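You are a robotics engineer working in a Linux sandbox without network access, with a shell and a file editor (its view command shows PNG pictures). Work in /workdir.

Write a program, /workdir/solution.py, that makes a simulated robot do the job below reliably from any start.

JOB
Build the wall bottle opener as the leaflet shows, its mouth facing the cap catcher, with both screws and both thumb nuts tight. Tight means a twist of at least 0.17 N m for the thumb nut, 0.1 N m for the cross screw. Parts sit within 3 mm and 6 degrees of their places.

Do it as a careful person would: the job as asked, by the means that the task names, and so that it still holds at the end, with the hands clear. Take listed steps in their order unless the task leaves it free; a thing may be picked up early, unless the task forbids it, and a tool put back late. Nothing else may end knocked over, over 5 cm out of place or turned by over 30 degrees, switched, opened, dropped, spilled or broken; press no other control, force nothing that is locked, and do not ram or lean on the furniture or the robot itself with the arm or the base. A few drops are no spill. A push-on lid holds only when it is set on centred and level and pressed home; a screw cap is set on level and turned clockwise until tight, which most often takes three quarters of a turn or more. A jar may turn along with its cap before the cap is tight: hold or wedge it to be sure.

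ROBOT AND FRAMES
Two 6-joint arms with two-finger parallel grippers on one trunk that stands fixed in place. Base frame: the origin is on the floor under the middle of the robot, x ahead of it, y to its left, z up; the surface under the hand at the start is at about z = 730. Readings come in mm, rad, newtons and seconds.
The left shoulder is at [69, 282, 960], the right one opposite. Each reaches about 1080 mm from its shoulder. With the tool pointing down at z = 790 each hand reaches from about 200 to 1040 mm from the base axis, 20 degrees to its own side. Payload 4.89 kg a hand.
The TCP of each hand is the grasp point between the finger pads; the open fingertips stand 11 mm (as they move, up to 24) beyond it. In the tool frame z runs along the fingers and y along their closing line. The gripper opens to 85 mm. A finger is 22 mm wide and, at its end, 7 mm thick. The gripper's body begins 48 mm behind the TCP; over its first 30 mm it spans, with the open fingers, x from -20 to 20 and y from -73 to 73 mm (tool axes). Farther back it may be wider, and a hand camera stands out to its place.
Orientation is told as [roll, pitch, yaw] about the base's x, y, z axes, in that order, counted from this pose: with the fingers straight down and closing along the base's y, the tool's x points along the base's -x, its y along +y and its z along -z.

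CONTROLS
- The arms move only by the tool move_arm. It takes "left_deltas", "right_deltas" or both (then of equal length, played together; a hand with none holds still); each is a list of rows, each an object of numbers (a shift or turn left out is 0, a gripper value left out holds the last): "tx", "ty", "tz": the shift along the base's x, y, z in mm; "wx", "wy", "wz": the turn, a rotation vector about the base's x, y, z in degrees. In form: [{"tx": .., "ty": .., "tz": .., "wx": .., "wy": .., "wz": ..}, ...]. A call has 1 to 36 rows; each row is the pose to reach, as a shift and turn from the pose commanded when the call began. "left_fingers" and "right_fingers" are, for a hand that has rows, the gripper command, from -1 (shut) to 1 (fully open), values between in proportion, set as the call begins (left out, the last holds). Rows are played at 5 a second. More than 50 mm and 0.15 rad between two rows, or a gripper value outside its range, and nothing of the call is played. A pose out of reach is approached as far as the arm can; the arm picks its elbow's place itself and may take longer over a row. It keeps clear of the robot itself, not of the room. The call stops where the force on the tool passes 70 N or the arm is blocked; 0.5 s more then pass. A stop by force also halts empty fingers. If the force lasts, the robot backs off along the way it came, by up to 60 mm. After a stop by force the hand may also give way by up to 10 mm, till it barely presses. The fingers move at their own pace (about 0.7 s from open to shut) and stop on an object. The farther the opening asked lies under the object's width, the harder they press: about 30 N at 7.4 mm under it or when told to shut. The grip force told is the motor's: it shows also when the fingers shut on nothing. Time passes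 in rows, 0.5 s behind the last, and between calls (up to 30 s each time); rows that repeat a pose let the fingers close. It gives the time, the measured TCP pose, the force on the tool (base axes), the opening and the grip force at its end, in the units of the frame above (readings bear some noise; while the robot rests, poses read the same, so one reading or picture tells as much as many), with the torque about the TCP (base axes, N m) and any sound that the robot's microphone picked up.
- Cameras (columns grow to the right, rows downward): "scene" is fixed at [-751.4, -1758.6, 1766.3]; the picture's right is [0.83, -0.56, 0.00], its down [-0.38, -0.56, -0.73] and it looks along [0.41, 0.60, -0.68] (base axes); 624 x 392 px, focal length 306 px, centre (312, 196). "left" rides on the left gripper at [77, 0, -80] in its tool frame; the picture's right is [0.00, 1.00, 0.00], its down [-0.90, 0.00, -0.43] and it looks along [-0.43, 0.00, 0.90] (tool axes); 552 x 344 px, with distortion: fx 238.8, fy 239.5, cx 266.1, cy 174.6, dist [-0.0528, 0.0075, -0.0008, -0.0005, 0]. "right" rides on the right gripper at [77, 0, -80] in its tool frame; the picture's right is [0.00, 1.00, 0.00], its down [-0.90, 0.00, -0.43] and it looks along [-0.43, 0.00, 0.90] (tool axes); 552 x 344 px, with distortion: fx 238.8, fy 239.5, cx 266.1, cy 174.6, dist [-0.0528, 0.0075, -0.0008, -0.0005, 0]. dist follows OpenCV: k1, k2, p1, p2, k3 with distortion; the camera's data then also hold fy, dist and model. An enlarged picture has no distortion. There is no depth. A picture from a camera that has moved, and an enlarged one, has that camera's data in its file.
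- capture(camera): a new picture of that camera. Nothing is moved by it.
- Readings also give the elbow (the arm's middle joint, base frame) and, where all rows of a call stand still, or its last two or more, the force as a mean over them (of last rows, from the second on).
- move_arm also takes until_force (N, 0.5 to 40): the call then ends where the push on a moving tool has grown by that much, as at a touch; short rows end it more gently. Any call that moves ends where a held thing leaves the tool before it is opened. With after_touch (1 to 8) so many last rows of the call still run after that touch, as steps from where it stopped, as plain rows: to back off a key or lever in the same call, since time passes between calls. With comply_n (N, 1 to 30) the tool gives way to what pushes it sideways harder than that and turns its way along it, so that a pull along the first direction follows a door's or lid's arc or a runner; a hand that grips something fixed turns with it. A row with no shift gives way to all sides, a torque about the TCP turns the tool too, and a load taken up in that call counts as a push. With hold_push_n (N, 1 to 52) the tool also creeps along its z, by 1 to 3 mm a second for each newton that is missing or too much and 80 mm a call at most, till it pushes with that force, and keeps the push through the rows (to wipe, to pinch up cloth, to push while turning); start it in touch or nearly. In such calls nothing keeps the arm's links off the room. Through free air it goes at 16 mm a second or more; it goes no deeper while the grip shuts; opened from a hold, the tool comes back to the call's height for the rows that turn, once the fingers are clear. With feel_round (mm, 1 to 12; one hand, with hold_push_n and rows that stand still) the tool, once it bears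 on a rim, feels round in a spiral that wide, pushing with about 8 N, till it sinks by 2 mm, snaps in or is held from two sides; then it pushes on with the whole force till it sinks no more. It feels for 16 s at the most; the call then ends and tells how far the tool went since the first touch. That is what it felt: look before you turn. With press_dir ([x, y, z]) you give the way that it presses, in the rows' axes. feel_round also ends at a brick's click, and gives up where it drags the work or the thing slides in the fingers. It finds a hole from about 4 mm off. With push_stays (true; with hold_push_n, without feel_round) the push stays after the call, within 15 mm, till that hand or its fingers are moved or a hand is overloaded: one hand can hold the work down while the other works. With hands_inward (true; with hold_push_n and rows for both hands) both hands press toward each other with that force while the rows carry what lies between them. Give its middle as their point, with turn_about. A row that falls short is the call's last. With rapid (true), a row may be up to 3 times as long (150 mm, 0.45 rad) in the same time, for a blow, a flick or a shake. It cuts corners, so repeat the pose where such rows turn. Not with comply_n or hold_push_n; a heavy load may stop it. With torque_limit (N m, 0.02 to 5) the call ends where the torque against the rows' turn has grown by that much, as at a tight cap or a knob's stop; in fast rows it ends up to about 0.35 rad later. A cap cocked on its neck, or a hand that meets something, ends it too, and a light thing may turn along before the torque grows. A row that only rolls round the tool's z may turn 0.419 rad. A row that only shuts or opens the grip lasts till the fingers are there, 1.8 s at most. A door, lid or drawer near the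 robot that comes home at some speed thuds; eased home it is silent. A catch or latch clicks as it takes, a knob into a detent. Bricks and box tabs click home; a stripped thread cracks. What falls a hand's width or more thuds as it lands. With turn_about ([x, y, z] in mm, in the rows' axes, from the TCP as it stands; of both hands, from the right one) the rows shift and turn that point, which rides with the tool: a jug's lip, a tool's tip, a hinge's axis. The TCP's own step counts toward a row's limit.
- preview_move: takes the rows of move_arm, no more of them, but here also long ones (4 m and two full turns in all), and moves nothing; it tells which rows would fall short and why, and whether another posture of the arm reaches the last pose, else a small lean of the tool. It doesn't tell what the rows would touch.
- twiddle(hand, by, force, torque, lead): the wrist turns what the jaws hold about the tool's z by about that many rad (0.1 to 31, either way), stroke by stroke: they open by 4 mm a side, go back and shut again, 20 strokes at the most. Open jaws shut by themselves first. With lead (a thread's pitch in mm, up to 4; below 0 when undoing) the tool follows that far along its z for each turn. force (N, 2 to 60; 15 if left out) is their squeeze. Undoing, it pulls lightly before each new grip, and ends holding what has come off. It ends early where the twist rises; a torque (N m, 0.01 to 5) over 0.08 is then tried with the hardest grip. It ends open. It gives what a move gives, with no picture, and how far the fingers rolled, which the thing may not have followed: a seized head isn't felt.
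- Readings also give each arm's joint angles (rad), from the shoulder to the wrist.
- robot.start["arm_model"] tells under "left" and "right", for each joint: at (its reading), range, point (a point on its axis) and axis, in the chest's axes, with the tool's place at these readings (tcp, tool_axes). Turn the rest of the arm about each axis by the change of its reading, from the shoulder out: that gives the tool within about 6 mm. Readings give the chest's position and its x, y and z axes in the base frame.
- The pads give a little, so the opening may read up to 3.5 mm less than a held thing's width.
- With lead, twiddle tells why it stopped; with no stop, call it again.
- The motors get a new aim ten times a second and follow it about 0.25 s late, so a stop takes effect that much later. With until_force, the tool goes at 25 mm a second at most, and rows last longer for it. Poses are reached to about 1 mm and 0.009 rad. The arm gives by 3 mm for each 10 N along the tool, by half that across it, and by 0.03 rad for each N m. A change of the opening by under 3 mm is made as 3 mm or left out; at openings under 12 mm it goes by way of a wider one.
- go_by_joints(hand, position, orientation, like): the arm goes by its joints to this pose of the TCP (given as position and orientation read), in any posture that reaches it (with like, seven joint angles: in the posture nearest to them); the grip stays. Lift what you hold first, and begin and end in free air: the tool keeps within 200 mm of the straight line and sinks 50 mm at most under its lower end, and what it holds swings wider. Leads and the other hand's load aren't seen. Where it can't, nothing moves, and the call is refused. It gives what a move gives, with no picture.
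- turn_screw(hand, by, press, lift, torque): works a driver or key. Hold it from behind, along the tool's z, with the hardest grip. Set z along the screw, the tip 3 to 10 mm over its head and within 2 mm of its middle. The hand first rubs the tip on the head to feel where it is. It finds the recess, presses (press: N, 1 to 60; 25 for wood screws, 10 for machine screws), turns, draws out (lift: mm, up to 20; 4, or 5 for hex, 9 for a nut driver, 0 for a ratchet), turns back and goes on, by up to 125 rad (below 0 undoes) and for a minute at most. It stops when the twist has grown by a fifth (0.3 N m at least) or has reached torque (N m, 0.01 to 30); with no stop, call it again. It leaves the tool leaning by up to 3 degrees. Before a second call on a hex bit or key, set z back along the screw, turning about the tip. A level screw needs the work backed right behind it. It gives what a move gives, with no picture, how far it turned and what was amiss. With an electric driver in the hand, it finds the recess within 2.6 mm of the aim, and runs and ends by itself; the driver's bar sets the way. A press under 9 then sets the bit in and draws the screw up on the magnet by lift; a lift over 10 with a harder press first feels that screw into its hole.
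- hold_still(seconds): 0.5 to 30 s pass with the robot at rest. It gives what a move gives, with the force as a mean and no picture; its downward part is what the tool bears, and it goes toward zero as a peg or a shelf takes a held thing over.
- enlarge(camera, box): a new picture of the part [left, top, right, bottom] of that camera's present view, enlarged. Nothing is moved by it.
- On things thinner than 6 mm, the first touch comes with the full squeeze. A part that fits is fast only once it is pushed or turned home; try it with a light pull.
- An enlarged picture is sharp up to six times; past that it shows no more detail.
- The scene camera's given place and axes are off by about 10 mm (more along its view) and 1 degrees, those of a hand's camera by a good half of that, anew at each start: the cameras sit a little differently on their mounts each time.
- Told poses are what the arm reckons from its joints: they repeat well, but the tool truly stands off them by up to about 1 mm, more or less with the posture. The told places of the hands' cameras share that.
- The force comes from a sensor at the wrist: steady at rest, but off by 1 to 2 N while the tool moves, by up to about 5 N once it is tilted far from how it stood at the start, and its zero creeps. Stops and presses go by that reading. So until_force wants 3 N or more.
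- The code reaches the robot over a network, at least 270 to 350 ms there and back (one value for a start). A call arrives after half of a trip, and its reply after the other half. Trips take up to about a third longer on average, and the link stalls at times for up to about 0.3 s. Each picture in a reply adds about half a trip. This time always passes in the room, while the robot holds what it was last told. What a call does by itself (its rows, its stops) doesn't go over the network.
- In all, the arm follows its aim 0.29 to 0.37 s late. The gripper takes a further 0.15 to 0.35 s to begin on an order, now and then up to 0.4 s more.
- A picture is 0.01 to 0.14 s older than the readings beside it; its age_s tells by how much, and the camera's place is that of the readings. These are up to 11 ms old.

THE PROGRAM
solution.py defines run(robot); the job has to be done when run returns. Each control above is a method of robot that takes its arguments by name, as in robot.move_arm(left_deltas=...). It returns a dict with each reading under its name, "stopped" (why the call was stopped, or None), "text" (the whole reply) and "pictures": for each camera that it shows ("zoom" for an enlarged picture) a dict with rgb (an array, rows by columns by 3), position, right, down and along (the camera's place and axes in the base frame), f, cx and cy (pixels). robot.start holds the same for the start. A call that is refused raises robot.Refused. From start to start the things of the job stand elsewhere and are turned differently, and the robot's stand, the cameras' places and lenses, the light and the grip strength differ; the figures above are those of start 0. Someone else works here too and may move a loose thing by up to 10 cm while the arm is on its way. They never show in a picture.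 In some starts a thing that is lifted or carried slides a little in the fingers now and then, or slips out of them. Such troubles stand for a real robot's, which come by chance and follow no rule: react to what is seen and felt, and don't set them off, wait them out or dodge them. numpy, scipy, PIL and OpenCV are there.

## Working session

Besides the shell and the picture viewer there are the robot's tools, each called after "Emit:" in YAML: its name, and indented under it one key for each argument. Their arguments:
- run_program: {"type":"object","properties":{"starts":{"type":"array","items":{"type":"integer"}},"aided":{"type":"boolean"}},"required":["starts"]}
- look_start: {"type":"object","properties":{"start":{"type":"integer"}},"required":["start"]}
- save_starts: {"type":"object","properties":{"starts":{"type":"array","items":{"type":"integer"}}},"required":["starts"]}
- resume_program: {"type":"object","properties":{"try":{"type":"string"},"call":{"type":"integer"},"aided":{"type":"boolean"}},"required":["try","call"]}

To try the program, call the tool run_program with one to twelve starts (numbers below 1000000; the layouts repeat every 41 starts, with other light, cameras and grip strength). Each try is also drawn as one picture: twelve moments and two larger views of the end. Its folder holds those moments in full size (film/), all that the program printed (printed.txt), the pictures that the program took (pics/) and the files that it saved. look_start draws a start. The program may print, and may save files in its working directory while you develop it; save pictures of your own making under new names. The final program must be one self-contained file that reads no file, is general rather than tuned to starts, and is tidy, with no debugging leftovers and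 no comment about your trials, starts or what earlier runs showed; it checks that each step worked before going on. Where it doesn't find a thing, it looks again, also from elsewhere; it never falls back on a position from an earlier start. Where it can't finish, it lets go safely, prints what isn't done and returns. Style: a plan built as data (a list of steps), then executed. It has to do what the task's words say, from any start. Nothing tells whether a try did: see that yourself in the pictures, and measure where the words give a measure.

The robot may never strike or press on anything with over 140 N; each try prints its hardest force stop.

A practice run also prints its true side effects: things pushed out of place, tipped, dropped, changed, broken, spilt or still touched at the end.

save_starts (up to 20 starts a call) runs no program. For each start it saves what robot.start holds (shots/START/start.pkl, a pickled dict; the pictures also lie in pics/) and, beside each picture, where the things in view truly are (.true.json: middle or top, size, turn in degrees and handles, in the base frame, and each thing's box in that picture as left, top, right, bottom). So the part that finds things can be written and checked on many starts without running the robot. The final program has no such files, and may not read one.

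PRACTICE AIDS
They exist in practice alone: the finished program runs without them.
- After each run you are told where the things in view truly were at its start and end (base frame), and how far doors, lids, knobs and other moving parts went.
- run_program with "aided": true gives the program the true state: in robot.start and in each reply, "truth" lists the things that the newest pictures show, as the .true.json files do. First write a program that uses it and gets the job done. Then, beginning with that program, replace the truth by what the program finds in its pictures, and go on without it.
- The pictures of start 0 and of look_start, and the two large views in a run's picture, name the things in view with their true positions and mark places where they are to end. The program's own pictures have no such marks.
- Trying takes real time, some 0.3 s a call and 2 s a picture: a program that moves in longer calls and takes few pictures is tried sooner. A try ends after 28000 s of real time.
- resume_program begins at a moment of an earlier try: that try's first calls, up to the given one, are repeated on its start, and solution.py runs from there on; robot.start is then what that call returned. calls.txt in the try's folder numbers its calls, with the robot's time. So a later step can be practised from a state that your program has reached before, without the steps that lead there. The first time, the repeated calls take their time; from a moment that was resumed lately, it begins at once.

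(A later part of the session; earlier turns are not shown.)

```bash
cd /workdir && cat src/d_parts.py src/e_plan.py
```

```text
# ---------------------------------------------------------------------------------------------------------------------
# The parts. Each has its origin in the middle of its foot as it stands when fitted.
# ---------------------------------------------------------------------------------------------------------------------

BOARD_TOP, POCKET_FLOOR, GROOVE_FLOOR, NOTCH_FLOOR, SLAT_TOP, STUD_TOP = 20.0, 17.0, 14.0, 64.0, 76.0, 82.0
POCKET_X, SCREW_Y, SIDE_X, SIDE_Y, BOTTOM_X, STUDS_X = -75.0, 31.0, 92.0, 52.0, 130.0, (66.0, 118.0)
FLANGE, HOOD_Y = 4.0, 21.0
HOOD = [(-23, 4), (-16.5, 22), (-5.5, 28.5), (8, 32), (22, 30), (22, 4)]


def both(half):
    return -half, half


def board_shape():
    shape = Shape()
    shape.solid(both(150), both(65), (0, BOARD_TOP), foot=False)
    shape.rim((POCKET_X - 26.6, POCKET_X + 26.6), both(40.6), BOARD_TOP)
    for s in (-1, 1):
        shape.line((39.6, 57.4 * s, BOARD_TOP), (144.4, 57.4 * s, BOARD_TOP))
        shape.line((39.6, 46.6 * s, BOARD_TOP), (124, 46.6 * s, BOARD_TOP))
        shape.line((39.6, 46.6 * s, BOARD_TOP), (39.6, 57.4 * s, BOARD_TOP))
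        shape.line((BOTTOM_X + 5.4 * s, -46, BOARD_TOP), (BOTTOM_X + 5.4 * s, 46, BOARD_TOP))
        shape.ring(vec(POCKET_X, SCREW_Y * s, POCKET_FLOOR), 2.5, 12)
    for radius in (4.5, 8):
        shape.ring(vec(-131, 0, BOARD_TOP), radius)
    return shape


def opener_shape():
    shape = Shape()
    shape.solid(both(26), both(40), (0, FLANGE))
    shape.boxes += [block((-16, 21.5), both(HOOD_Y - 0.3), (3, 21)), block((-5, 21.5), both(HOOD_Y - 0.3), (3, 28))]
    faces = [unit(vec(a[1] - b[1], 0, b[0] - a[0])) for a, b in zip(HOOD, HOOD[1:])]
    for s in (-1, 1):
        shape.ring(vec(0, SCREW_Y * s, FLANGE), 3.4, 14)
        for a, b, face in zip(HOOD, HOOD[1:], faces):
            shape.line((a[0], HOOD_Y * s, a[1]), (b[0], HOOD_Y * s, b[1]), Y * s, face, inset=0.5)
        shape.line((-23, HOOD_Y * s, FLANGE), (22, HOOD_Y * s, FLANGE), Y * s, Y * s)
        shape.line((22, 17 * s, FLANGE), (22, 17 * s, 21.5), X, X)
    shape.line((22, -HOOD_Y, 30), (22, HOOD_Y, 30), X, Z)
    shape.line((22, -17, 21.5), (22, 17, 21.5), X, X)
    return shape


def side_shape():
    shape = Shape(bevel=0.6)
    shape.boxes.append(block(both(4.8), both(51.8), (0.2, 49.8)))
    outline = [(-52, 0), (-52, 56), (-43.5, 56), (-43.5, 50), (-8.5, 50), (-8.5, 56), (8.5, 56), (8.5, 50), (43.5, 50),
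               (43.5, 56), (52, 56), (52, 0), (-52, 0)]
    faces = [unit(vec(0, a[1] - b[1], b[0] - a[0])) for a, b in zip(outline, outline[1:])]
    for a, b, face, next_face in zip(outline, outline[1:], faces, faces[1:] + faces[:1]):
        shape.line((-5, *b), (5, *b), face, next_face, spacing=1.5)
        for s in (-1, 1):
            shape.line((5 * s, *a), (5 * s, *b), X * s, face)
    return shape


def plain_shape(x, y, z, hole=None):
    shape = Shape(bevel=0.6)
    shape.solid(both(x / 2), both(y / 2), (0, z))
    if hole:
        shape.ring(Z * z, hole / 2)
        shape.ring(Z * 0, hole / 2, face=-Z)
    return shape


def leaflet_shape():
    shape = Shape()
    shape.line((0, -210, 0), (0, 210, 0), spacing=4)
    for y in both(210):
        shape.line((0, y, 0), apply(LEAFLET_LEAN, (0, y, 120)), spacing=4)
    return shape


LEAFLET_LEAN = pose(R=turn(Y * 20))
SCREW_SHAPE = Round([(0, 0), (2.1, 0), (2.8, 1.4), (2.8, 10.7), (5.45, 10.7), (5.45, 13.7), (3.8, 15.2), (0, 15.2)],
                    spacing=0.5)
NUT_SHAPE = Round([(0, 0), (6.5, 0), (6.5, 5), (12.3, 5), (12.3, 14.5), (11.5, 15), (0, 15)],
                  [(3.3, 15, (0, 1)), (3.3, 0, (0, -1))])
DRIVER_SHAPE = Round([(0, 0), (0.8, 0), (2.8, 2.6), (2.9, 98), (8, 98), (12.4, 103), (12.5, 123), (15.6, 140), (16.3, 190),
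                      (14.5, 198), (10, 202), (4, 204), (0, 204)],
                     [(2.9, 15, (1, 0)), (12.5, 123, (1, 0)), (16.3, 187, (1, 0))], spacing=1.5)
SHAFT_SHAPE = Round([(0, 0), (0.8, 0), (2.8, 2.6), (2.9, 65)], [(2.9, 15, (1, 0))])


@dataclass(eq=False)
class Grip:
    """The tool's pose in a thing's frame, the width that it pinches, and whether the thing can be fitted in this grip."""
    tool: np.ndarray
    width: float
    cost: float
    final: bool


def pinches(point, closing, approach, width, leans=(0,), spots=((0, 8),), cost=0.0, final=True):
    """Grips on a point, leaned about the closing line. A spot is where the point lies on the pads: how far toward
    their leading edge, and how far behind their tip."""
    grips = []
    for lean, (across, depth), flip in itertools.product(leans, spots, (1, -1)):
        z = turn(closing * lean) @ approach
        R = np.column_stack([np.cross(flip * closing, z), flip * closing, z])
        spot = vec(-across * flip * (np.sign(lean) or 1), 0, fingertip(width) - depth)
        grips.append(Grip(pose(vec(*point) - R @ spot, R), width, cost + abs(across) / 20, final))
    return grips


def all_round(size, closing, approach, cost):
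    """Grips across a board of this size from every side, none so deep that the board would meet the palm."""
    grips = []
    for angle in np.arange(0, 360, 22.5):
        way = turn(closing * angle) @ approach
        point = Z * size[2] / 2 - way * max(np.abs(way) @ size / 2 - 25, 0)
        grips += pinches(point, closing, way, closing @ size, spots=[(0, 8)], cost=cost, final=False)
    return grips


def by_the_edges(size, closing, face, offsets, cost):
    """Grips across a board that lies on either face, on the lower corners of the pads."""
    return [grip for way in (face, -face) for offset in offsets
            for grip in pinches(Z * size[2] / 2 + Y * offset + way * (face @ size / 2 - 3.5), closing, -way, closing @ size,
                                LEANS, [(6, 3.5)], cost + abs(offset) / 50, final=False)]


def half_turns(middle, *axes):
    return [np.eye(4)] + [pose(middle) @ pose(R=turn(180 * axis)) @ pose(-middle) for axis in axes]


def disc(radius, z):
    """Boxes that together make up a disc."""
    return [(flat(0, 0, 0, yaw), block(both(radius), both(0.42 * radius), z)) for yaw in (0, 45, 90, 135)]


def skin(box, spacing):
    """Points all over a box."""
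    axes = [np.linspace(a, b, int(np.ceil((b - a) / spacing)) + 1) for a, b in box.T]
    points = np.array(list(itertools.product(*axes)))
    return points[np.any((points == box[0]) | (points == box[1]), axis=1)]


def upright(*boxes):
    return [(np.eye(4), box) for box in boxes]


@dataclass
class Coat:
    """Patches of surface in one material: their middles, and their normals scaled by their areas."""
    material: str
    points: np.ndarray
    areas: np.ndarray


def box_coat(material, bulk, spacing):
    points, areas = [], []
    for (T, box), axis, end in itertools.product(bulk, range(3), (0, 1)):
        counts = np.where(np.arange(3) == axis, 1, np.maximum(np.round((box[1] - box[0]) / spacing), 2)).astype(int)
        size = np.where(np.arange(3) == axis, 1, (box[1] - box[0]) / counts)
        patches = box[0] + (np.array(list(np.ndindex(*counts))) + 0.5) * size
        patches[:, axis] = box[end, axis]
        points.append(apply(T, patches))
        areas.append(np.tile(T[:3, axis] * (2 * end - 1) * size.prod(), (len(patches), 1)))
    points, areas = np.concatenate(points), np.concatenate(areas)
    outside = np.ones(len(points), bool)
    for T, box in bulk:
        probes = apply(inv(T), points + 0.1 * unit(areas))
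        outside &= np.any((probes < box[0]) | (probes > box[1]), axis=1)
    return Coat(material, points[outside], areas[outside])


def round_coat(material, shape, spacing, *heights):
    points, areas = [], []
    for a, b, (out, up) in zip(shape.outline, shape.outline[1:], shape.normals):
        rings = int(np.ceil(np.linalg.norm(b - a) / spacing))
        for radius, z in a + np.outer((np.arange(rings) + 0.5) / rings, b - a):
            count = max(4, int(2 * np.pi * radius / spacing))
            for spoke in map(along, np.arange(count) * 360 / count):
                if not heights or any(low <= z <= high for low, high in heights):
                    points.append(radius * spoke + z * Z)
                    areas.append((out * spoke + up * Z) * 2 * np.pi * radius / count * np.linalg.norm(b - a) / rings)
    return Coat(material, np.array(points), np.array(areas))


@dataclass(eq=False)
class Kind:
    """Bulk is a list of (pose, box). Coats are what it shows of which material; one material's name stands for all of
    its bulk. Twins are the poses in which it is the same. Rests are the tilts, as rotation vectors, in which it can lie,
    and topples are tilts from which it drops into the first rest."""
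    name: str
    shape: object
    bulk: list
    coats: object = ()
    grips: list = field(default_factory=list)
    twins: list = field(default_factory=lambda: [np.eye(4)])
    rests: list = field(default_factory=lambda: [Z * 0])
    topples: list = field(default_factory=list)

    def __post_init__(self):
        self.corners = np.concatenate([apply(T, corners_of(box)) for T, box in self.bulk])
        self.middle = (self.corners.min(0) + self.corners.max(0)) / 2
        self.radius = np.linalg.norm(self.corners - self.middle, axis=1).max()
        self.turned = isinstance(self.shape, Round)
        self.unfit = np.array([0 if grip.final else np.inf for grip in self.grips])
        self.skin = np.concatenate([apply(T, skin(box, 9)) for T, box in self.bulk])
        if isinstance(self.coats, str):
            self.coats = [box_coat(self.coats, self.bulk, self.radius / 6)]

    def spins(self, tilt):
        """Whether it looks the same from every side when it lies at this tilt."""
        return self.turned and abs(turn(tilt)[2, 2]) > 0.99

    def lowest(self, R):
        """How far above its origin its lowest point is, with these axes."""
        if self.turned:
            return (self.shape.outline @ vec(-np.hypot(*R[2, :2]), R[2, 2])).min()
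        return (self.corners @ R[2]).min()

    def lying(self, R, x, y, floor=TABLE):
        """Its pose with these axes, its middle over a point and its lowest point on the floor."""
        return pose((*(vec(x, y) - R[:2] @ self.middle), floor - self.lowest(R)), R)


SPINS = [flat(0, 0, 0, yaw) for yaw in range(0, 360, 15)]
LEANS = (0, -15, 15, -30, 30, -45, 45)
SCREW_SHANK, SCREW_HEAD, SCREW_LENGTH, SCREW_TILT = 10.7, 12.2, 15.2, 74.5
RACK_FLOOR, RACK_PITCH = 8.0, 48.0
SIDE_SIZE, BOTTOM_SIZE, SLAT_SIZE = vec(10, 104, 56), vec(10, 93, 49), vec(34, 122, 12)

BOARD = Kind("backboard", board_shape(), upright(
    block(both(150), both(65), (0, BOARD_TOP)), *[block((x - 3, x + 3), both(3), (0, STUD_TOP)) for x in STUDS_X]),
    [box_coat("oak", upright(block(both(150), both(65), (0, BOARD_TOP))), 18)])
OPENER = Kind("opener", opener_shape(),
              upright(block(both(26), both(40), (0, FLANGE)), block((-23, 22), both(HOOD_Y), (0, 22)),
                      block((-11, 22), both(HOOD_Y), (0, 32))), "red",
              pinches((4, 0, 20), Y, -Z, 2 * HOOD_Y, LEANS, [(0, 9)])
              + pinches((0, 0, 3), X, -Z, 52, LEANS[1:], [(8.5, 1)], cost=2, final=False)
              + pinches((0, 0, 2), X, -Z, 52, range(90, 271, 15), [(0, 8)], cost=2, final=False)
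              + pinches((6, 0, 20), Y, -Z, 2 * HOOD_Y, (-60, -75, 60, 75), [(0, 6)], cost=1, final=False),
              rests=[Y * 0, X * 127, X * -127, Y * 180, Y * 98], topples=[X * 60, X * -60])
SIDE = Kind("side panel", side_shape(),
            upright(block(both(5), both(52), (0, 50)),
                    *[block(both(5), y, (0, 56)) for y in ((-52, -43.5), both(8.5), (43.5, 52))]), "maple",
            pinches((0, 0, 35), X, -Z, 10, LEANS[:3], [(0, 12)]) + pinches((0, 0, 41), X, -Z, 10, LEANS, [(0, 11)], cost=0.4)
            + all_round(SIDE_SIZE, X, -Z, 1) + by_the_edges(SIDE_SIZE, Z, X, [0], 0)
            + by_the_edges(vec(10, 104, 50), Z, X, [-26, 26], 0.5),
            half_turns(Z * 28, Z), [Y * 0, Y * 90, X * 90])
BOTTOM = Kind("bottom panel", plain_shape(*BOTTOM_SIZE), upright(block(both(5), both(46.5), (0, 49))), "maple",
              [grip for y in (-28, 28) for grip in pinches((0, y, 35), X, -Z, 10, LEANS, [(0, 11)])]
              + all_round(BOTTOM_SIZE, X, -Z, 1) + by_the_edges(BOTTOM_SIZE, Z, X, [0, -25, 25], 0),
              half_turns(Z * 24.5, X, Y, Z), [Y * 0, Y * 90, X * 90])
SLAT = Kind("slat", plain_shape(*SLAT_SIZE, hole=7), upright(block(both(17), both(61), (0, 12))), "redwood",
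            [grip for y in (0, -30, 30) for grip in pinches((0, y, 9), X, -Z, 34, spots=[(0, 3.5)], cost=abs(y) / 30)]
            + by_the_edges(SLAT_SIZE, X, Z, [0, -25, 25, -48, 48], 0.5) + all_round(SLAT_SIZE, Z, X, 1),
            half_turns(Z * 6, X, Y, Z), [Y * 0, Y * 90, X * 90])
SCREW = Kind("screw", SCREW_SHAPE, disc(3, (0, 11)) + disc(5.45, (SCREW_SHANK, SCREW_LENGTH)), [round_coat("steel", SCREW_SHAPE, 2)],
             pinches((0, 0, SCREW_HEAD), Y, -Z, 10.9, (14,), [(-7.2, 2.8)])
             + pinches((0, 0, SCREW_HEAD), Y, -Z, 10.9, (SCREW_TILT,), [(0, 4.3)], final=False)
             + pinches((0, 0, SCREW_HEAD), Y, -Z, 10.9, (30, 45, 60), [(-7.5, 3)], final=False)
             + pinches((0, 0, SCREW_HEAD), Y, -Z, 10.9, (90, 105, 118), [(7.5, 3)], final=False)
             + pinches((0, 0, SCREW_HEAD + 0.6), Y, -Z, 10.9, (135, 150), [(9, 1.2)], cost=1, final=False)
             + pinches((0, 0, 2.8), Y, -Z, 5.6, (120, 135, 150, 180), [(6, 3)], cost=1, final=False)
             + pinches((0, 0, 7.8), turn(Y * -SCREW_TILT) @ X, turn(Y * -SCREW_TILT) @ -Z, 15.7, LEANS, [(7.5, 2)], 2, False),
             SPINS, [Y * SCREW_TILT, Y * 180], [Y * 110])
NUT = Kind("thumb nut", NUT_SHAPE, disc(6.5, (0, 5)) + disc(12.5, (5, 15)), [round_coat("brass", NUT_SHAPE, 4)],
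           pinches((0, 0, 10), Y, -Z, 25, spots=[(0, 5)])
           + pinches((0, 0, 10), Y, -Z, 25, range(15, 181, 15), [(0, 4), (-7, 3), (7, 3)], cost=0.3, final=False)
           + pinches((0, 0, 7), Y, -Z, 25, range(105, 151, 15), [(-3, 2.5), (-7, 2.5)], cost=0.6, final=False)
           + [grip for skew in (-22, -11, 11, 22) for lean in (60, 75, 90, 105) for way in [turn(Y * lean) @ -Z]
              for grip in pinches((0, 0, 10), turn(way * skew) @ Y, way, 26, spots=[(0, 4), (-7, 3), (7, 3)],
                                  cost=2 + abs(skew) / 11, final=False)],
           SPINS, [Y * 0, Y * 90, Y * 180, Y * 41])
DRIVER_COLLAR = pinches((0, 0, 113), Y, -Z, 27, (90, 75, 105), [(0, 6)])
DRIVER_BUTT = pinches((0, 0, 180), Y, -Z, 32.6, spots=[(0, 19)])
DRIVER = Kind("screwdriver", DRIVER_SHAPE, disc(3, (0, 98)) + disc(12.5, (98, 130)) + disc(16.3, (130, 204)),
              [round_coat("green", DRIVER_SHAPE, 8, (98, 123), (187, 204)),
               round_coat("black", DRIVER_SHAPE, 8, (0, 15), (123, 187)), round_coat("steel", DRIVER_SHAPE, 8, (15, 98))],
              DRIVER_COLLAR + pinches((0, 0, 113), Y, -Z, 27, (60, 120), [(0, 6)], final=False)
              + pinches((0, 0, 160), Y, -Z, 32.6, range(45, 136, 15), [(0, 8)], final=False), SPINS, [Y * 87.3])
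RACK_BULK = upright(block(both(65.5), both(35), (0, RACK_FLOOR)),
                    *[block((a * s, b * s), both(35), (0, 26)) for a, b in ((5.5, 42.5), (53.5, 65.5)) for s in (-1, 1)])
RACK = Kind("panel rack", plain_shape(131, 70, 26), RACK_BULK,
            [box_coat("maple", upright(*[block((x - 5, x + 5), both(50), (38, 59)) for x in (-RACK_PITCH, 0, RACK_PITCH)]), 12)])
SCREW_BLOCK = Kind("screw block", plain_shape(90, 40, 22), upright(block(both(45), both(20), (0, 22))), "walnut")
NUT_BOARD = Kind("nut board", plain_shape(110, 50, 18),
                 upright(block(both(55), both(25), (0, 18)), block(both(30), both(3), (0, 26))), "walnut")
LEAFLET = Kind("leaflet", leaflet_shape(),
               [(LEAFLET_LEAN, block((0, 6), both(212), (0, 295))), (pose(X * 196) @ inv(LEAFLET_LEAN), block((-6, 0), both(212), (0, 280)))],
               [box_coat("paper", [(LEAFLET_LEAN, block((0, 0.1), y, z)) for y, z in
                                   ((both(210), (0, 10)), ((-210, -200), (10, 80)), ((200, 210), (10, 80)))], 12),
                box_coat("table", upright(block((-16, -4), both(225), (0, 0.1))), 16)])


# ---------------------------------------------------------------------------------------------------------------------
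# Room for the arm, and the choice of grips
# ---------------------------------------------------------------------------------------------------------------------

MAP_CORNER, MAP_SIZE = vec(300, -800), (1000, 1600)


@dataclass(eq=False)
class Thing:
    """Its place, in the board's frame, is set once it is fitted, and its home is where the robot first took it from. Of a
    lost thing the pose is only where it last was."""
    kind: Kind
    pose: np.ndarray
    place: np.ndarray = None
    home: np.ndarray = None
    lost: bool = False
    tight: bool = False

    @property
    def middle(self):
        return apply(self.pose, self.kind.middle)

    @property
    def boxes(self):
        return [(self.pose @ T, box) for T, box in self.kind.bulk]


FINGER = np.r_[skin(block(both(11), (0, 7), (-7, 0)), 5), skin(block(both(11), (0, 14), (-38, -7)), 6)]
KNUCKLE = np.r_[skin(block(both(14), (0, 26), (-52, -39)), 13), skin(block(both(20), (0, 30), (-72, -58)), 14)]
BODY = np.concatenate(
    [skin(box, 18) for box in (block(both(20), both(68), (-98, -66)), block((-57, -30), both(18), (-125, -83)),
                               block((60, 99), both(14), (-118, -83)))]
    + [[39 * along(a) + z * Z for a in range(0, 360, 24) for z in range(-205, -99, 21)]])
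BALL = 48 * unit(np.array([p for p in itertools.product((-1, 0, 1), (-1, 0, 1), (-1, 0)) if any(p)], float))


def carried(poses, points):
    return points @ np.swapaxes(poses[:, :3, :3], 1, 2) + poses[:, None, :3, 3]


class Relief:
    """The height of everything on the table, mm by mm."""

    def __init__(self, things):
        self.heights = np.full(MAP_SIZE, TABLE, np.float32)
        self.widened = {0: self.heights}
        for thing in things:
            for T, box in thing.boxes:
                self.add(T, box)

    def add(self, T, box):
        corners = apply(T, corners_of(box))[:, :2] - MAP_CORNER
        low, high = (np.clip(c, 0, MAP_SIZE).astype(int) for c in (corners.min(0), corners.max(0) + 2))
        x, y = np.mgrid[low[0]:high[0], low[1]:high[1]]
        feet = apply(inv(T), np.stack([x + MAP_CORNER[0], y + MAP_CORNER[1], 0 * x], -1))
        up = np.where(np.abs(T[2, :3]) < 1e-9, 1e-9, T[2, :3])
        a, b = (box[0] - feet) / up, (box[1] - feet) / up
        bottom, top = np.minimum(a, b).max(-1), np.maximum(a, b).min(-1)
        self.heights[x, y] = np.maximum(self.heights[x, y], np.where(top >= bottom, top, 0))

    def at(self, points, margin=0):
        """The greatest height within a margin of each point."""
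        if margin not in self.widened:
            self.widened[margin] = cv2.dilate(
                self.heights, cv2.getStructuringElement(cv2.MORPH_ELLIPSE, (2 * margin + 1,) * 2))
        cells = np.clip(np.round(points[..., :2] - MAP_CORNER), 0, np.subtract(MAP_SIZE, 1)).astype(int)
        return self.widened[margin][cells[..., 0], cells[..., 1]]

    def above(self, points, margin):
        return (points[..., 2] - self.at(points, margin)).min(-1)

    def room(self, hand, poses, width, opening, margin=1):
        """How far the hand could sink from each pose while its fingers are anywhere from a width to an opening."""
        def pair(points, span):
            points = points + vec(0, span / 2, fingertip(width))
            return np.r_[points, points * vec(1, -1, 1)]
        fingers = np.concatenate([pair(FINGER, span) for span in np.linspace(width, opening, 2 + int(opening - width) // 16)])
        if len(poses) == 0:
            return np.zeros(0)
        middle, ahead, link = hand.wrist(poses)
        elbow_side = hand.sign * np.cross(Z, ahead)
        joints = np.stack([middle, middle - 50 * link] + [middle - 105 * link + s * elbow_side for s in (0, 45, 90, 135)], 1)
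        return np.min([self.above(carried(poses, fingers), margin),
                       self.above(carried(poses, np.r_[pair(KNUCKLE, opening), BODY]), 8) - 4,
                       self.above((joints[:, :, None] + BALL).reshape(len(poses), -1, 3), 20) - 15], axis=0)

    def shows(self, point, eye):
        path = point + np.outer(np.arange(4, 200, 2), unit(eye - point))
        return self.above(path, 0) > 0


def way_in(tool):
    """The way that the fingers come down on a thing: as steeply as they can without moving along their closing line."""
    closing = tool[..., :3, 1]
    return unit(closing * closing[..., 2:] - Z)


def failures(poses, shunned):
    """How many of the shunned tool poses are much the same as each of these."""
    return sum(np.abs((poses - tool)[..., :3, :] * (40, 40, 40, 1)).max((-1, -2)) < 8 for tool in shunned)


def holds(relief, hand, T, kind, grips, hardness=1.0, leeway=0.0, shunned=()):
    """For each grip, the best tool pose for a thing at this pose, and its cost; that is infinite if none will do.
    Shunned tool poses have failed before."""
    poses = T @ np.array(kind.twins)[:, None] @ np.array([grip.tool for grip in grips])
    widths, skew = np.array([grip.width for grip in grips]), np.abs(poses[..., 2, 1])
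    usable = (skew < (0.3 if kind.turned else 0.8)) & (poses[..., 2, 2] < -0.4)
    usable[usable] = hand.reaches(poses[usable], -leeway) & hand.reaches(shifted(poses[usable], Z * 70), -leeway)
    costs = np.full(usable.shape, np.inf)
    for width in set(widths[usable.any(0)]):
        chosen = usable & (widths == width)
        chosen[chosen] = relief.room(hand, poses[chosen], width, width + 6) > 0.3 - leeway
        for back in (12, 30):
            askew = chosen & (skew > 0.3)
            chosen[askew] = relief.room(hand, shifted(poses[askew], -back * way_in(poses[askew])), width, width + 6) > 0
        tools = poses[chosen]
        costs[chosen] = (hardness * (np.degrees(np.arccos(np.clip(-tools[:, 2, 2], -1, 1))) / 45) ** 2 + 10 * skew[chosen]
                         + 0.8 * (relief.room(hand, tools, width, width + 9, margin=3) < 0)
                         + 0.5 * ~hand.reaches(tools, 25) + 0.4 * (hand.roll(tools) / 170) ** 2)
    costs += 2 * failures(poses, shunned)
    best = costs.argmin(0), np.arange(len(grips))
    return costs[best] + [grip.cost / 2 for grip in grips], poses[best]


def hold_costs(relief, hands, T, kind, **options):
    costs, poses = zip(*[holds(relief, hand, T, kind, kind.grips, **options) for hand in hands])
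    return np.array(costs), np.array(poses)


@dataclass
class Leg:
    """One carry: by this hand in this grip, from a tool pose to a stop on the table or, with no stop, to its goal."""
    hand: Hand
    grip: Grip
    tool: np.ndarray
    stop: np.ndarray


def next_leg(relief, hands, thing, finish, stops, shunned=()):
    """The first carry of the cheapest way to get a thing into a grip for its job, or None. Finish is what the job costs
    with each hand in each grip. Stops are pairs of the pose in which it is let go and the pose in which it then lies."""
    kind, stop_cost = thing.kind, 2.5
    first, tools = hold_costs(relief, hands, thing.pose, kind, shunned=shunned)
    options = [(first + finish, None)]
    if np.isfinite(first.min()) and (first + finish).min() > first.min() + finish.min() + stop_cost:
        arrive = np.array([hold_costs(relief, hands, T, kind)[0] for T, _ in stops])
        leave = np.array([costs if T is then else hold_costs(relief, hands, then, kind)[0]
                          for costs, (T, then) in zip(arrive, stops)])
        onward, between = (leave + finish).min((1, 2)), (leave[:, None] + arrive[None]).min((2, 3))
        for _ in range(2):
            onward = np.minimum(onward, (between + onward + stop_cost).min(1))
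        options += [(first + costs + stop_cost + rest, T) for (T, _), costs, rest in zip(stops, arrive, onward)]
    costs, stop = min(options, key=lambda option: option[0].min())
    h, g = np.unravel_index(costs.argmin(), costs.shape)
    return Leg(hands[h], kind.grips[g], tools[h, g], stop) if np.isfinite(costs.min()) else None


def rake(relief, others, hand, thing, anchor, distance):
    """A way to draw a point of a thing toward a hand with shut fingers: its cost, the tool's pose behind the thing and
    its shift. Others is the relief without the thing."""
    floor = others.at(thing.middle)
    outward, options = heading_of(anchor - hand.base), [(np.inf, None, None)]
    for aside, lean, yaw in itertools.product((0, -30, 30, -60, 60, -90, 90), (0, 12, 24, 36, 45), (0, 90, -90)):
        way, R = -along(outward + aside), tool_axes(outward + aside + yaw, lean, outward)
        lowest = ((corners_of(block(both(11), both(7), (0, fingertip(0))))) @ R[2]).min()
        start = pose(np.r_[(anchor - fingertip(0) * R[:, 2])[:2], floor + 1.5 - lowest], R)
        behind = shifted(start[None], -np.outer(np.arange(6, thing.kind.radius + 40, 3), way))
        clear = relief.room(hand, behind, 0, 0, margin=3) > 0.5
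        start = behind[clear.argmax()]
        path = shifted(start[None], np.outer(np.arange(0, distance + 12, 4), way))
        if (clear.any() and anchor[0] + way[0] * distance > 480 and hand.reaches(path).all() and hand.reaches(shifted(start, Z * 70))
                and others.room(hand, path, 0, 0).min() > 0.5):
            options.append(((lean / 30) ** 2 + (aside / 45) ** 2 + (yaw == 0) / 3, start, way * (distance + 5)))
    return min(options, key=lambda option: option[0])
```

```bash
cd /workdir && cat src/f_find.py; sed -n 1,300p src/g_bench.py
```

```text
# ---------------------------------------------------------------------------------------------------------------------
# Finding things by their colours and outlines
# ---------------------------------------------------------------------------------------------------------------------

ALIKE = {"oak": {"maple"}, "steel": {"black"}}
DICE = np.random.default_rng(0)


@dataclass
class Guess:
    """A pose, the net area in the right colour that it covers, what share of its outline that is, which of the kind's rests
    it is, if any, and the pictures that show it."""
    pose: np.ndarray
    area: float
    fill: float
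    rest: int
    views: list


class Search:
    """What some pictures say for and against a kind of thing, apart from the things that are known to be there."""

    def __init__(self, kind, views, known):
        self.kind, self.views, self.known = kind, views, known
        materials = {coat.material for coat in kind.coats}
        materials = materials.union(*[ALIKE.get(material, ()) for material in materials])
        alike = [thing for thing in known if thing.kind is not RACK and materials & {coat.material for coat in thing.kind.coats}
                 or thing.kind is LEAFLET or thing.kind is RACK and "walnut" in materials]
        self.maps = {}
        for view in views:
            blind = view.outline([box for thing in alike for box in thing.boxes], 5 if kind is SCREW else 2)
            blind |= view.outline([(view.tool, box) for box in view.finger_boxes], 1)
            seen = (~blind).astype(np.float32)
            boxes = [box for thing in known for box in thing.boxes]
            doubt, covered = np.where(view.outline(boxes), np.float32(-0.25), np.float32(-1)), view.outline(boxes, -2)
            self.maps[view] = [np.dstack([np.maximum(2 * view.share(coat.material, covered) - 1, doubt) * seen, seen])
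                               for coat in kind.coats]

    def patches(self, relief, low, high):
        """Parts of a stretch of the table that show the kind's colour, each as points on what lies there."""
        step = np.clip(self.kind.radius / 8, 1.5, 5)
        x, y = np.mgrid[low[0]:high[0]:step, low[1]:high[1]:step]
        floor = np.dstack([x, y, relief.at(np.dstack([x, y]))])
        height = np.median(apply(self.kind.lying(turn(self.kind.rests[0]), 0, 0, 0), self.kind.coats[0].points)[:, 2])
        total = sum((sample(self.maps[view][0], view.project(floor + Z * height)) for view in self.views), 0 * floor[..., :2])
        shows = (total[..., 0] > -0.2 * total[..., 1]) & (total[..., 1] > 0.5)
        labels, _ = ndimage.label(ndimage.binary_opening(shows, np.ones((2, 2))))
        sizes = np.bincount(labels.ravel())[1:]
        least = 0.02 * np.linalg.norm(self.kind.coats[0].areas, axis=1).sum() / step ** 2
        return [floor[labels == i + 1] for i in np.argsort(-sizes)[:12] if sizes[i] > least]

    def likeness(self, poses, views):
        """For each pose, the area of the right colour less that of a wrong one, and the area that is seen."""
        total = np.zeros((len(poses), 2))
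        for i, coat in enumerate(self.kind.coats):
            points, areas = carried(poses, coat.points), coat.areas @ np.swapaxes(poses[:, :3, :3], 1, 2)
            for view in views:
                facing = np.maximum(dot(unit(view.eye - points), areas), 0)
                total += (facing[..., None] * sample(self.maps[view][i], view.project(points))).sum(1)
        return total.T / len(views)

    def cover(self, T, views):
        """The same for one pose, as that area and its share of what is seen. A loose part is gone over pixel by pixel."""
        if not self.kind.grips:
            area, seen = self.likeness(T[None], views)[:, 0]
            return area, area / max(seen, 1)
        total, foot = np.zeros(2), np.r_[apply(T, self.kind.middle)[:2], TABLE]
        for view in views:
            inside = view.outline([(T @ frame, box) for frame, box in self.kind.bulk])
            total += np.max([layer[inside] for layer in self.maps[view]], axis=0).sum(0) / view.scale(foot) ** 2
        return total[0] / len(views), total[0] / max(total[1], 1)

    def climb(self, poses, views, spread):
        """Moves each pose by ever smaller random steps to where it covers the most of its colour."""
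        for shrink in 0.75 ** np.arange(10):
            steps = DICE.normal(size=(len(poses), 16, 6)) * spread * shrink * (DICE.random((len(poses), 16, 6)) < 0.6)
            steps[:, 0] = 0
            trials = np.repeat(poses[:, None], 16, 1)
            middles = trials[..., :3, :3] @ self.kind.middle + trials[..., :3, 3]
            trials[..., :3, :3] = turn(steps[..., 3:].reshape(-1, 3)).reshape(-1, 16, 3, 3) @ trials[..., :3, :3]
            trials[..., :3, 3] = middles + steps[..., :3] - trials[..., :3, :3] @ self.kind.middle
            scores = self.likeness(trials.reshape(-1, 4, 4), views)[0].reshape(-1, 16)
            poses = trials[np.arange(len(poses)), scores.argmax(1)]
        return poses

    def seeds(self, patch, rest, views):
        """The best few of many poses in one rest that are strewn over a patch, each turned another way."""
        kind = self.kind
        yaws = [0] if kind.spins(rest) else (-3, 0, 3) if kind is LEAFLET else range(0, 360, 15)
        poses = np.array([kind.lying(turn(Z * yaw) @ turn(rest), 0, 0, 0) for yaw in yaws])[np.arange(480) % len(yaws)]
        poses[:, :2, 3] = -poses[:, :2, :3] @ kind.coats[0].points.mean(0)
        poses[:, :3, 3] += patch[DICE.integers(len(patch), size=len(poses))]
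        poses, chosen = poses[np.argsort(-self.likeness(poses, views)[0])], []
        while len(poses) and len(chosen) < 3:
            chosen.append(poses[0])
            for twin in kind.twins[:1] if kind.turned else kind.twins:
                poses = poses[dot(poses[:, :3, :3], (chosen[-1] @ twin)[:3, :3]).sum(1) < 2.5]
        return chosen

    def guesses(self, relief, low, high, loose):
        """For each patch in a stretch of the table, the poses that would explain it; the best come first. A loose thing
        may also lean on others."""
        found, radius = [], self.kind.radius
        spread = vec(radius / 5, radius / 5, 0, 0, 0, 2 if self.kind is LEAFLET else 10)
        for patch in self.patches(relief, low, high):
            probes, centre = patch[None, ::len(patch) // 50 + 1] + Z * 5, patch.mean(0)
            shown = {view: sample(self.maps[view][0], view.project(probes))[0, :, 1].mean() for view in self.views}
            views = sorted((view for view in shown if shown[view] > 0.1), key=lambda v: -shown[v] ** 2 * v.scale(centre))[:4]
            if views:
                rests, poses = zip(*[(i, T) for i, rest in enumerate(self.kind.rests) for T in self.seeds(patch, rest, views)])
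                guesses = [Guess(T, *self.cover(T, views), rest, views) for rest, T in zip(rests, self.climb(np.array(poses), views, spread))]
                if loose:
                    poses = np.array([guess.pose for guess in sorted(guesses, key=lambda guess: -guess.area)[:6]])
                    poses = self.climb(poses, views, spread + vec(0, 0, radius / 8, 12, 12, 0))
                    guesses += [Guess(T, *self.cover(T, views), None, views) for T in poses]
                found.append(sorted(guesses, key=lambda guess: -guess.area))
        return sorted(found, key=lambda guesses: -guesses[0].area)


# ---------------------------------------------------------------------------------------------------------------------
# The bench: where things are, and how the hands move over them, look at them, take them and put them down
# ---------------------------------------------------------------------------------------------------------------------

WORK_AREA = vec(380, -540), vec(1180, 540)
OVERVIEW = [(540, 380, 0), (720, 380, 0), (840, 380, 14), (820, 130, 14), (720, 130, 0), (540, 130, 0)]
MEETING = vec(580, 0, 940)


@dataclass
class Load:
    thing: Thing
    grip: Grip
    held: np.ndarray


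def level(T):
    """The same pose of a turned thing, spun about its axis till its y is level."""
    axis = T[:3, 2]
    y = unit(np.cross(Z, axis)) if abs(axis[2]) < 0.9999 else unit(np.cross(axis, X))
    return pose(T[:3, 3], np.column_stack([np.cross(y, axis), y, axis]))


def spun(kind, T, angle):
    """A pose turned about the vertical through the thing's middle."""
    middle = apply(T, kind.middle)
    return pose(middle, turn(Z * angle)) @ pose(-middle) @ T


def nearest_twin(kind, T, goal):
    """The pose that is the same as the goal for this kind and takes the least turn from a pose."""
    if kind.turned:
        return pose(goal[:3, 3], swing(T[:3, 2], goal[:3, 2]) @ T[:3, :3])
    return min((goal @ twin for twin in kind.twins), key=lambda twin: gap(twin, T)[1])


def sits_at(kind, T, goal):
    """Whether a thing is seen to be where it belongs: each corner of it, or the middle and the axis of a turned one."""
    goal, points = nearest_twin(kind, T, goal), [kind.middle] if kind.turned else kind.corners
    off = apply(T, points) - apply(goal, points)
    return np.linalg.norm(off[:, :2], axis=1).max() < 3 and np.abs(off[:, 2]).max() < 3.4 and gap(T, goal)[1] < 20


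def slips(axis, *amounts):
    """Nudges along one of the six ways to move, each amount in both directions."""
    return [np.eye(6)[axis] * amount * sign for amount in amounts for sign in (1, -1)]


class Bench:
    def __init__(self, robot):
        self.robot = robot
        self.hands = left, right = Hand(robot, "left"), Hand(robot, "right")
        left.mate, right.mate = right, left
        self.things, self.shunned, self.surveyed = [], [], False

    def all(self, kind):
        return [thing for thing in self.things if thing.kind is kind]

    @property
    def board(self):
        return self.all(BOARD)[0]

    def fitted(self, kind, place):
        return next((t for t in self.all(kind) if t.place is not None and np.allclose(t.place[:2, 3], place[:2, 3])), None)

    def holder(self, kind):
        return next((hand for hand in self.hands if hand.load and hand.load.thing.kind is kind), None)

    def update(self):
        """What is fitted goes with the board, and what is held with its hand."""
        for thing in self.things:
            if thing.place is not None:
                thing.pose = self.board.pose @ thing.place
        for hand in self.hands:
            if hand.load:
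                hand.load.thing.pose = hand.pose @ hand.load.held

    def standing(self, *without):
        """What is known to stand on the table."""
        self.update()
        without += tuple(hand.load.thing for hand in self.hands if hand.load)
        return [thing for thing in self.things if thing not in without and not thing.lost
                and not (thing.place is not None and self.board in without)]

    def relief(self, *without):
        return Relief(self.standing(*without))

    # Moving about

    def lift_for(self, hand, poses, relief, opening, cruise=36.0):
        """How much higher than each pose the hand and its load have to be to pass over everything that is known, and at
        a cruising height over the table."""
        poses = np.array(poses)
        spans = sorted((hand.opening, hand.opening if opening is None else opening))
        room = relief.room(hand, poses, *spans, margin=8) - 12
        lowest = poses[:, 2, 3] + 24 * poses[:, 2, 2] - 11
        if hand.load:
            points = carried(poses @ hand.load.held, hand.load.thing.kind.skin)
            room = np.minimum(room, relief.above(points, 8) - 12)
            lowest = np.minimum(lowest, points[..., 2].min(1))
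        return -np.minimum(room, lowest - TABLE - cruise)

    def travel(self, hand, goal, opening=None):
        """Goes to a pose while the other hand waits aside. A pose that is not reached is shunned from then on."""
        self.park(hand.mate)
        self.shunned.append(goal)
        self.cross(hand, goal, opening)
        self.shunned.pop()

    def park(self, hand):
        rest = pose((400, 600 * hand.sign, 1000), tool_axes())
        if gap(hand.aim, rest)[0] > 10:
            self.cross(hand, rest)

    def cross(self, hand, goal, opening=None):
        """Goes up, across and down to a pose, if need be by way of a point nearer to the shoulder."""
        relief, start = self.relief(), hand.aim
        middle = (start[:3, 3] + goal[:3, 3]) / 2
        toward_base = unit((hand.base - middle) * vec(1, 1, 0))
        detours = [middle + toward_base * distance + Z * 40 for distance in (0, 100, 200, -100)]
        for via in [[]] + [[pose(p, tool_axes(hand.heading(p)))] for p in detours]:
            stages = [start] + via + [goal]
            line = np.array([start] + [T for a, b in zip(stages, stages[1:]) for T in hand.between(a, b, 9, 2)])
            away = np.min([np.linalg.norm(line[:, :2, 3] - end[:2, 3], axis=1) for end in (start, goal)], axis=0)
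            lift = self.lift_for(hand, line, relief, opening, np.clip(away - 10, 36, 100))
            floor = ndimage.maximum_filter1d((line[:, 2, 3] + lift) * (lift > 0), 9)
            floor = np.minimum(np.maximum.accumulate(floor), np.maximum.accumulate(floor[::-1])[::-1])
            line = shifted(line, np.outer(np.maximum(floor - line[:, 2, 3], 0), Z))
            if hand.reaches(line, -3).all():
                break
        else:
            raise Setback(f"the {hand.side} hand has no way there")
        corners = [line[0], *line[4:-1:4], line[-1]]
        across = [T for a, b in zip(corners, corners[1:]) for T in hand.between(a, b, 48, 8.2)]
        rise = hand.between(start, line[0], 20) + [line[0]] if gap(start, line[0])[0] > 1 else []
        sink = [line[-1]] * 2 + hand.between(line[-1], goal, 20) if gap(goal, line[-1])[0] > 1 else []
        if rise and opening is not None:
            hand.follow(rise)
            rise = []
        hand.follow(rise + across + sink, opening)

    # Looking

    def fit(self, thing, views, slack, reaches=(5, 3, 2, 1, 0.7), start=None, about=None, sweeps=(), enough=0.85,
            shape=None, **options):
        """Fits a thing to pictures, leaving out what other things hide; the board counts with the parts on it. The slack counts about the base's axes through
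        the thing's middle, unless a frame is given. Till the fit is good enough, each sweep tries the best so far anew
        with each of its nudges."""
        self.update()
        start = thing.pose if start is None else start
        middle, parts = apply(start, thing.kind.middle), []
        if thing.kind is BOARD:
            parts = [other for other in self.things if other.place is not None and not other.kind.turned]
            shape = Assembly([(BOARD, pose())] + [(part.kind, part.place) for part in parts])
        near = [other for other in self.things if other not in (thing, *parts) and other.kind is not LEAFLET and not other.lost
                and np.linalg.norm(other.middle - middle) < other.kind.radius + thing.kind.radius + 80]
        for view in views:
            view.screens = [(T, [box]) for other in near for T, box in other.boxes]
            view.screens += [(hand.pose, finger_boxes(hand.opening, 3)) for hand in self.hands
                             if hand.load and hand.load.thing is thing and hand is not view.hand]
        about, shape = pose(middle) if about is None else about, shape or thing.kind.shape
        best = fit(views, shape, start, slack, reaches, about, **options)
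        for sweep in sweeps:
            for change in sweep:
                if best.support < enough:
                    other = fit(views, shape, nudge(about, change) @ inv(about) @ start, slack, reaches, about)
                    best = other if other.support > best.support + 0.02 and other.count > 0.7 * best.count else best
            start = best.pose
        DEV.fit(thing, views, start, best)  # DEV
        return best

    def align(self, views):
        """Shifts each picture's camera till the board lies right in it, so that the pictures agree on what is near it."""
        for view in views:
            seen = self.fit(self.board, [view], (1.5, 1.5, 1.5, 0.1, 0.1, 0.2), (3, 2, 1, 0.7, 0.5))
            if seen.support > 0.6 and seen.count > 60:
                view.frame = self.board.pose @ inv(seen.pose) @ view.frame

    def overview(self):
        """Pictures of the whole table."""
        views = []
        for hand in (hand for hand in self.hands if not hand.load):
            for x, y, lean in OVERVIEW:
                self.travel(hand, pose((x, y * hand.sign, 1060), tool_axes(0, lean)), MAX_OPENING)
                views.append(hand.look())
            if hand.table_colour is None:
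                near = [views[-6], views[-5], views[-2], views[-1]]
                hand.table_colour = np.median([view.colours[::4, ::4] for view in near], axis=(0, 1, 2))
        return views

    def vantages(self, hand, point, span, relief):
        """Tool poses from which the camera sees a point, the best first."""
        heading, found = hand.heading(point), []
        for yaw, lean, offset, extra in itertools.product(range(-135, 136, 45), (0, 15, 30, 42), (25, -20), (0, 45, 100)):
            R = tool_axes(heading + yaw, lean, heading)
            T = pose(point - R @ vec(offset, 0, 65 + 0.35 * span + extra), R)
            found.append((lean / 20 + abs(yaw) / 150 + extra / 40 + (offset < 0) / 2 + 2 * failures(T, self.shunned), T))
        poses = np.array([T for _, T in sorted(found, key=lambda pair: pair[0])])
        poses = poses[hand.reaches(poses, 5)]
        poses = poses[relief.room(hand, poses, 85, 85, margin=8) > 12]
        return sorted(poses, key=lambda T: not relief.shows(point, apply(T, CAMERA_MOUNT[:3, 3])))

    def watch(self, hand, point):
        """Has the other hand's camera see a point from the side, as square as it can to how this hand's camera sees it."""
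        watcher, relief, options = hand.mate, self.relief(), []
        seen_along = heading_of(point - apply(hand.pose, CAMERA_MOUNT[:3, 3]))
        for aside, distance, lean in itertools.product(range(-16, 81, 16), (400, 470, 330), (25, 12, 38)):
            heading = heading_of(point - watcher.base) - watcher.sign * aside
            R = tool_axes(heading, lean, heading)
            T = pose(point - R @ apply(CAMERA_MOUNT, Z * distance), R)
            apart = np.linalg.norm(apply(T, -Z * WRIST_TO_TCP) - apply(hand.pose, -Z * WRIST_TO_TCP))
            if apart > 260 and watcher.reaches(T, 10) and relief.room(watcher, T[None], 85, 85, margin=8)[0] > 12:
                options.append(((wrap(heading - seen_along - 90, 180) / 30) ** 2 + abs(lean - 25) / 13 + abs(distance - 400) / 100
                                + 2 * failures(T, self.shunned), T))
        if not options:
            raise Setback(f"the {watcher.side} hand cannot watch the other")
        _, T = min(options, key=lambda option: option[0])
        if gap(T, watcher.aim)[0] > 40:
            self.shunned.append(T)
            self.cross(watcher, T, MAX_OPENING)
            self.shunned.pop()
        self.check_grip(hand)

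    def look_at(self, point, span, thing=None):
        """Two pictures, from two sides, of a place or of a thing that is thought to be there."""
        relief = self.relief(thing)
        point = np.r_[point[:2], max(point[2], relief.at(point) + 2)]
        for hand in sorted((hand for hand in self.hands if not hand.load), key=lambda h: np.linalg.norm(point - h.base)):
            poses = self.vantages(hand, point, span, relief)
            sights = [apply(T, CAMERA_MOUNT[:3, 3]) - point for T in poses]
            if len(poses) > 1:
                views = []
                for T in (next((T for T, s in zip(poses, sights) if angle_between(s, sights[0]) > 24), poses[-1]), poses[0]):
                    self.travel(hand, T, MAX_OPENING)
                    views.append(hand.look(point, span))
                return views
        return []

    def sightings(self, thing, views, area=WORK_AREA):
        """Rough poses at which pictures from afar seem to show a thing, the likeliest first."""
        known = self.standing(thing)
        return [guesses for guesses in Search(thing.kind, views, known).guesses(Relief(known), *area, loose=False)
                if guesses[0].fill > 0.1]

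    def spot(self, thing, views):
        """Finds roughly where a thing lies in pictures of the whole table, or else counts it as lost."""
        sightings = self.sightings(thing, views)
        if sightings:
            guesses = [guess for guess in sightings[0] if guess.area >= 0.75 * sightings[0][0].area]
            guesses = [guess for guess in guesses if guess.rest == min(other.rest for other in guesses)]
            fits = [self.fit(thing, guess.views, (8, 8, 0, 0, 0, 6), (8, 5, 3, 2, 1.5, 1), guess.pose) for guess in guesses]
            best, guess = max(zip(fits, guesses), key=lambda pair: pair[0].support + pair[1].area / guesses[0].area)
            thing.pose = guess.pose if thing.kind is SCREW else best.pose
        thing.lost = not sightings

    def whereabouts(self, thing):
        """Where a thing may be: where it was, round about there, or anywhere on the table."""
        kind, last = thing.kind, thing.middle
        if not thing.lost:
            yield thing.pose
        thing.lost, reach = True, 200 + kind.radius
        views = self.look_at(np.r_[last[:2], TABLE], 300 + kind.radius)
        yield from (guesses[0].pose for guesses in self.sightings(thing, views, (last[:2] - reach, last[:2] + reach))[:3])
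        yield from (guesses[0].pose for guesses in self.sightings(thing, self.overview())[:6])

    def inspect(self, thing, hints=()):
        """Finds just how a loose thing lies. Hints are further poses in which it may be."""
        tried, best = [], (0, None)
        for T in self.whereabouts(thing):
            middle = apply(T, thing.kind.middle)
            if sum(np.linalg.norm(middle - p) < 8 for p in tried) < 2:
                tried.append(middle)
                best = max(best, self.recognise(thing, T, hints), key=lambda result: result[0])
                if best[0] > 0.47:
                    break
        if best[0] < 0.35:
            raise Setback(f"the {thing.kind.name} is not to be found")
        thing.pose, thing.lost = level(best[1]) if thing.kind.turned else best[1], False

    def recognise(self, thing, rough, hints):
        """Looks closely at a thing that is thought to lie at a rough pose: how well it shows there, and in which pose."""
        kind, middle = thing.kind, apply(rough, thing.kind.middle)
        views = self.look_at(middle, 2 * kind.radius + 40, thing)
        if not views:
            return 0, rough
        known = self.standing(thing)
        for other in known:
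            if other.place is None and np.linalg.norm(other.middle - middle) < other.kind.radius + kind.radius + 25:
                seen = self.fit(other, views, (1.5, 1.5, 0, 0, 0, 1), (3, 2, 1, 0.7))
                other.pose = seen.pose if seen.support > 0.5 and seen.count > 30 else other.pose
                if other is self.board:
                    self.align(views)
        search, reach = Search(kind, views, self.standing(thing)), kind.radius + 15
        guesses = sum(search.guesses(Relief(known), middle[:2] - reach, middle[:2] + reach, loose=kind is not BOARD)[:2], [])
        most = max([guess.area for guess in guesses] + [0.2 * kind.radius ** 2])
        guesses = [guess for guess in guesses if guess.area > 0.6 * most]
        starts = [(T, True) for T in (rough, *hints) if np.linalg.norm(apply(T, kind.middle) - middle) < reach]
        for resting, count in ((True, 9), (False, 3)):
```

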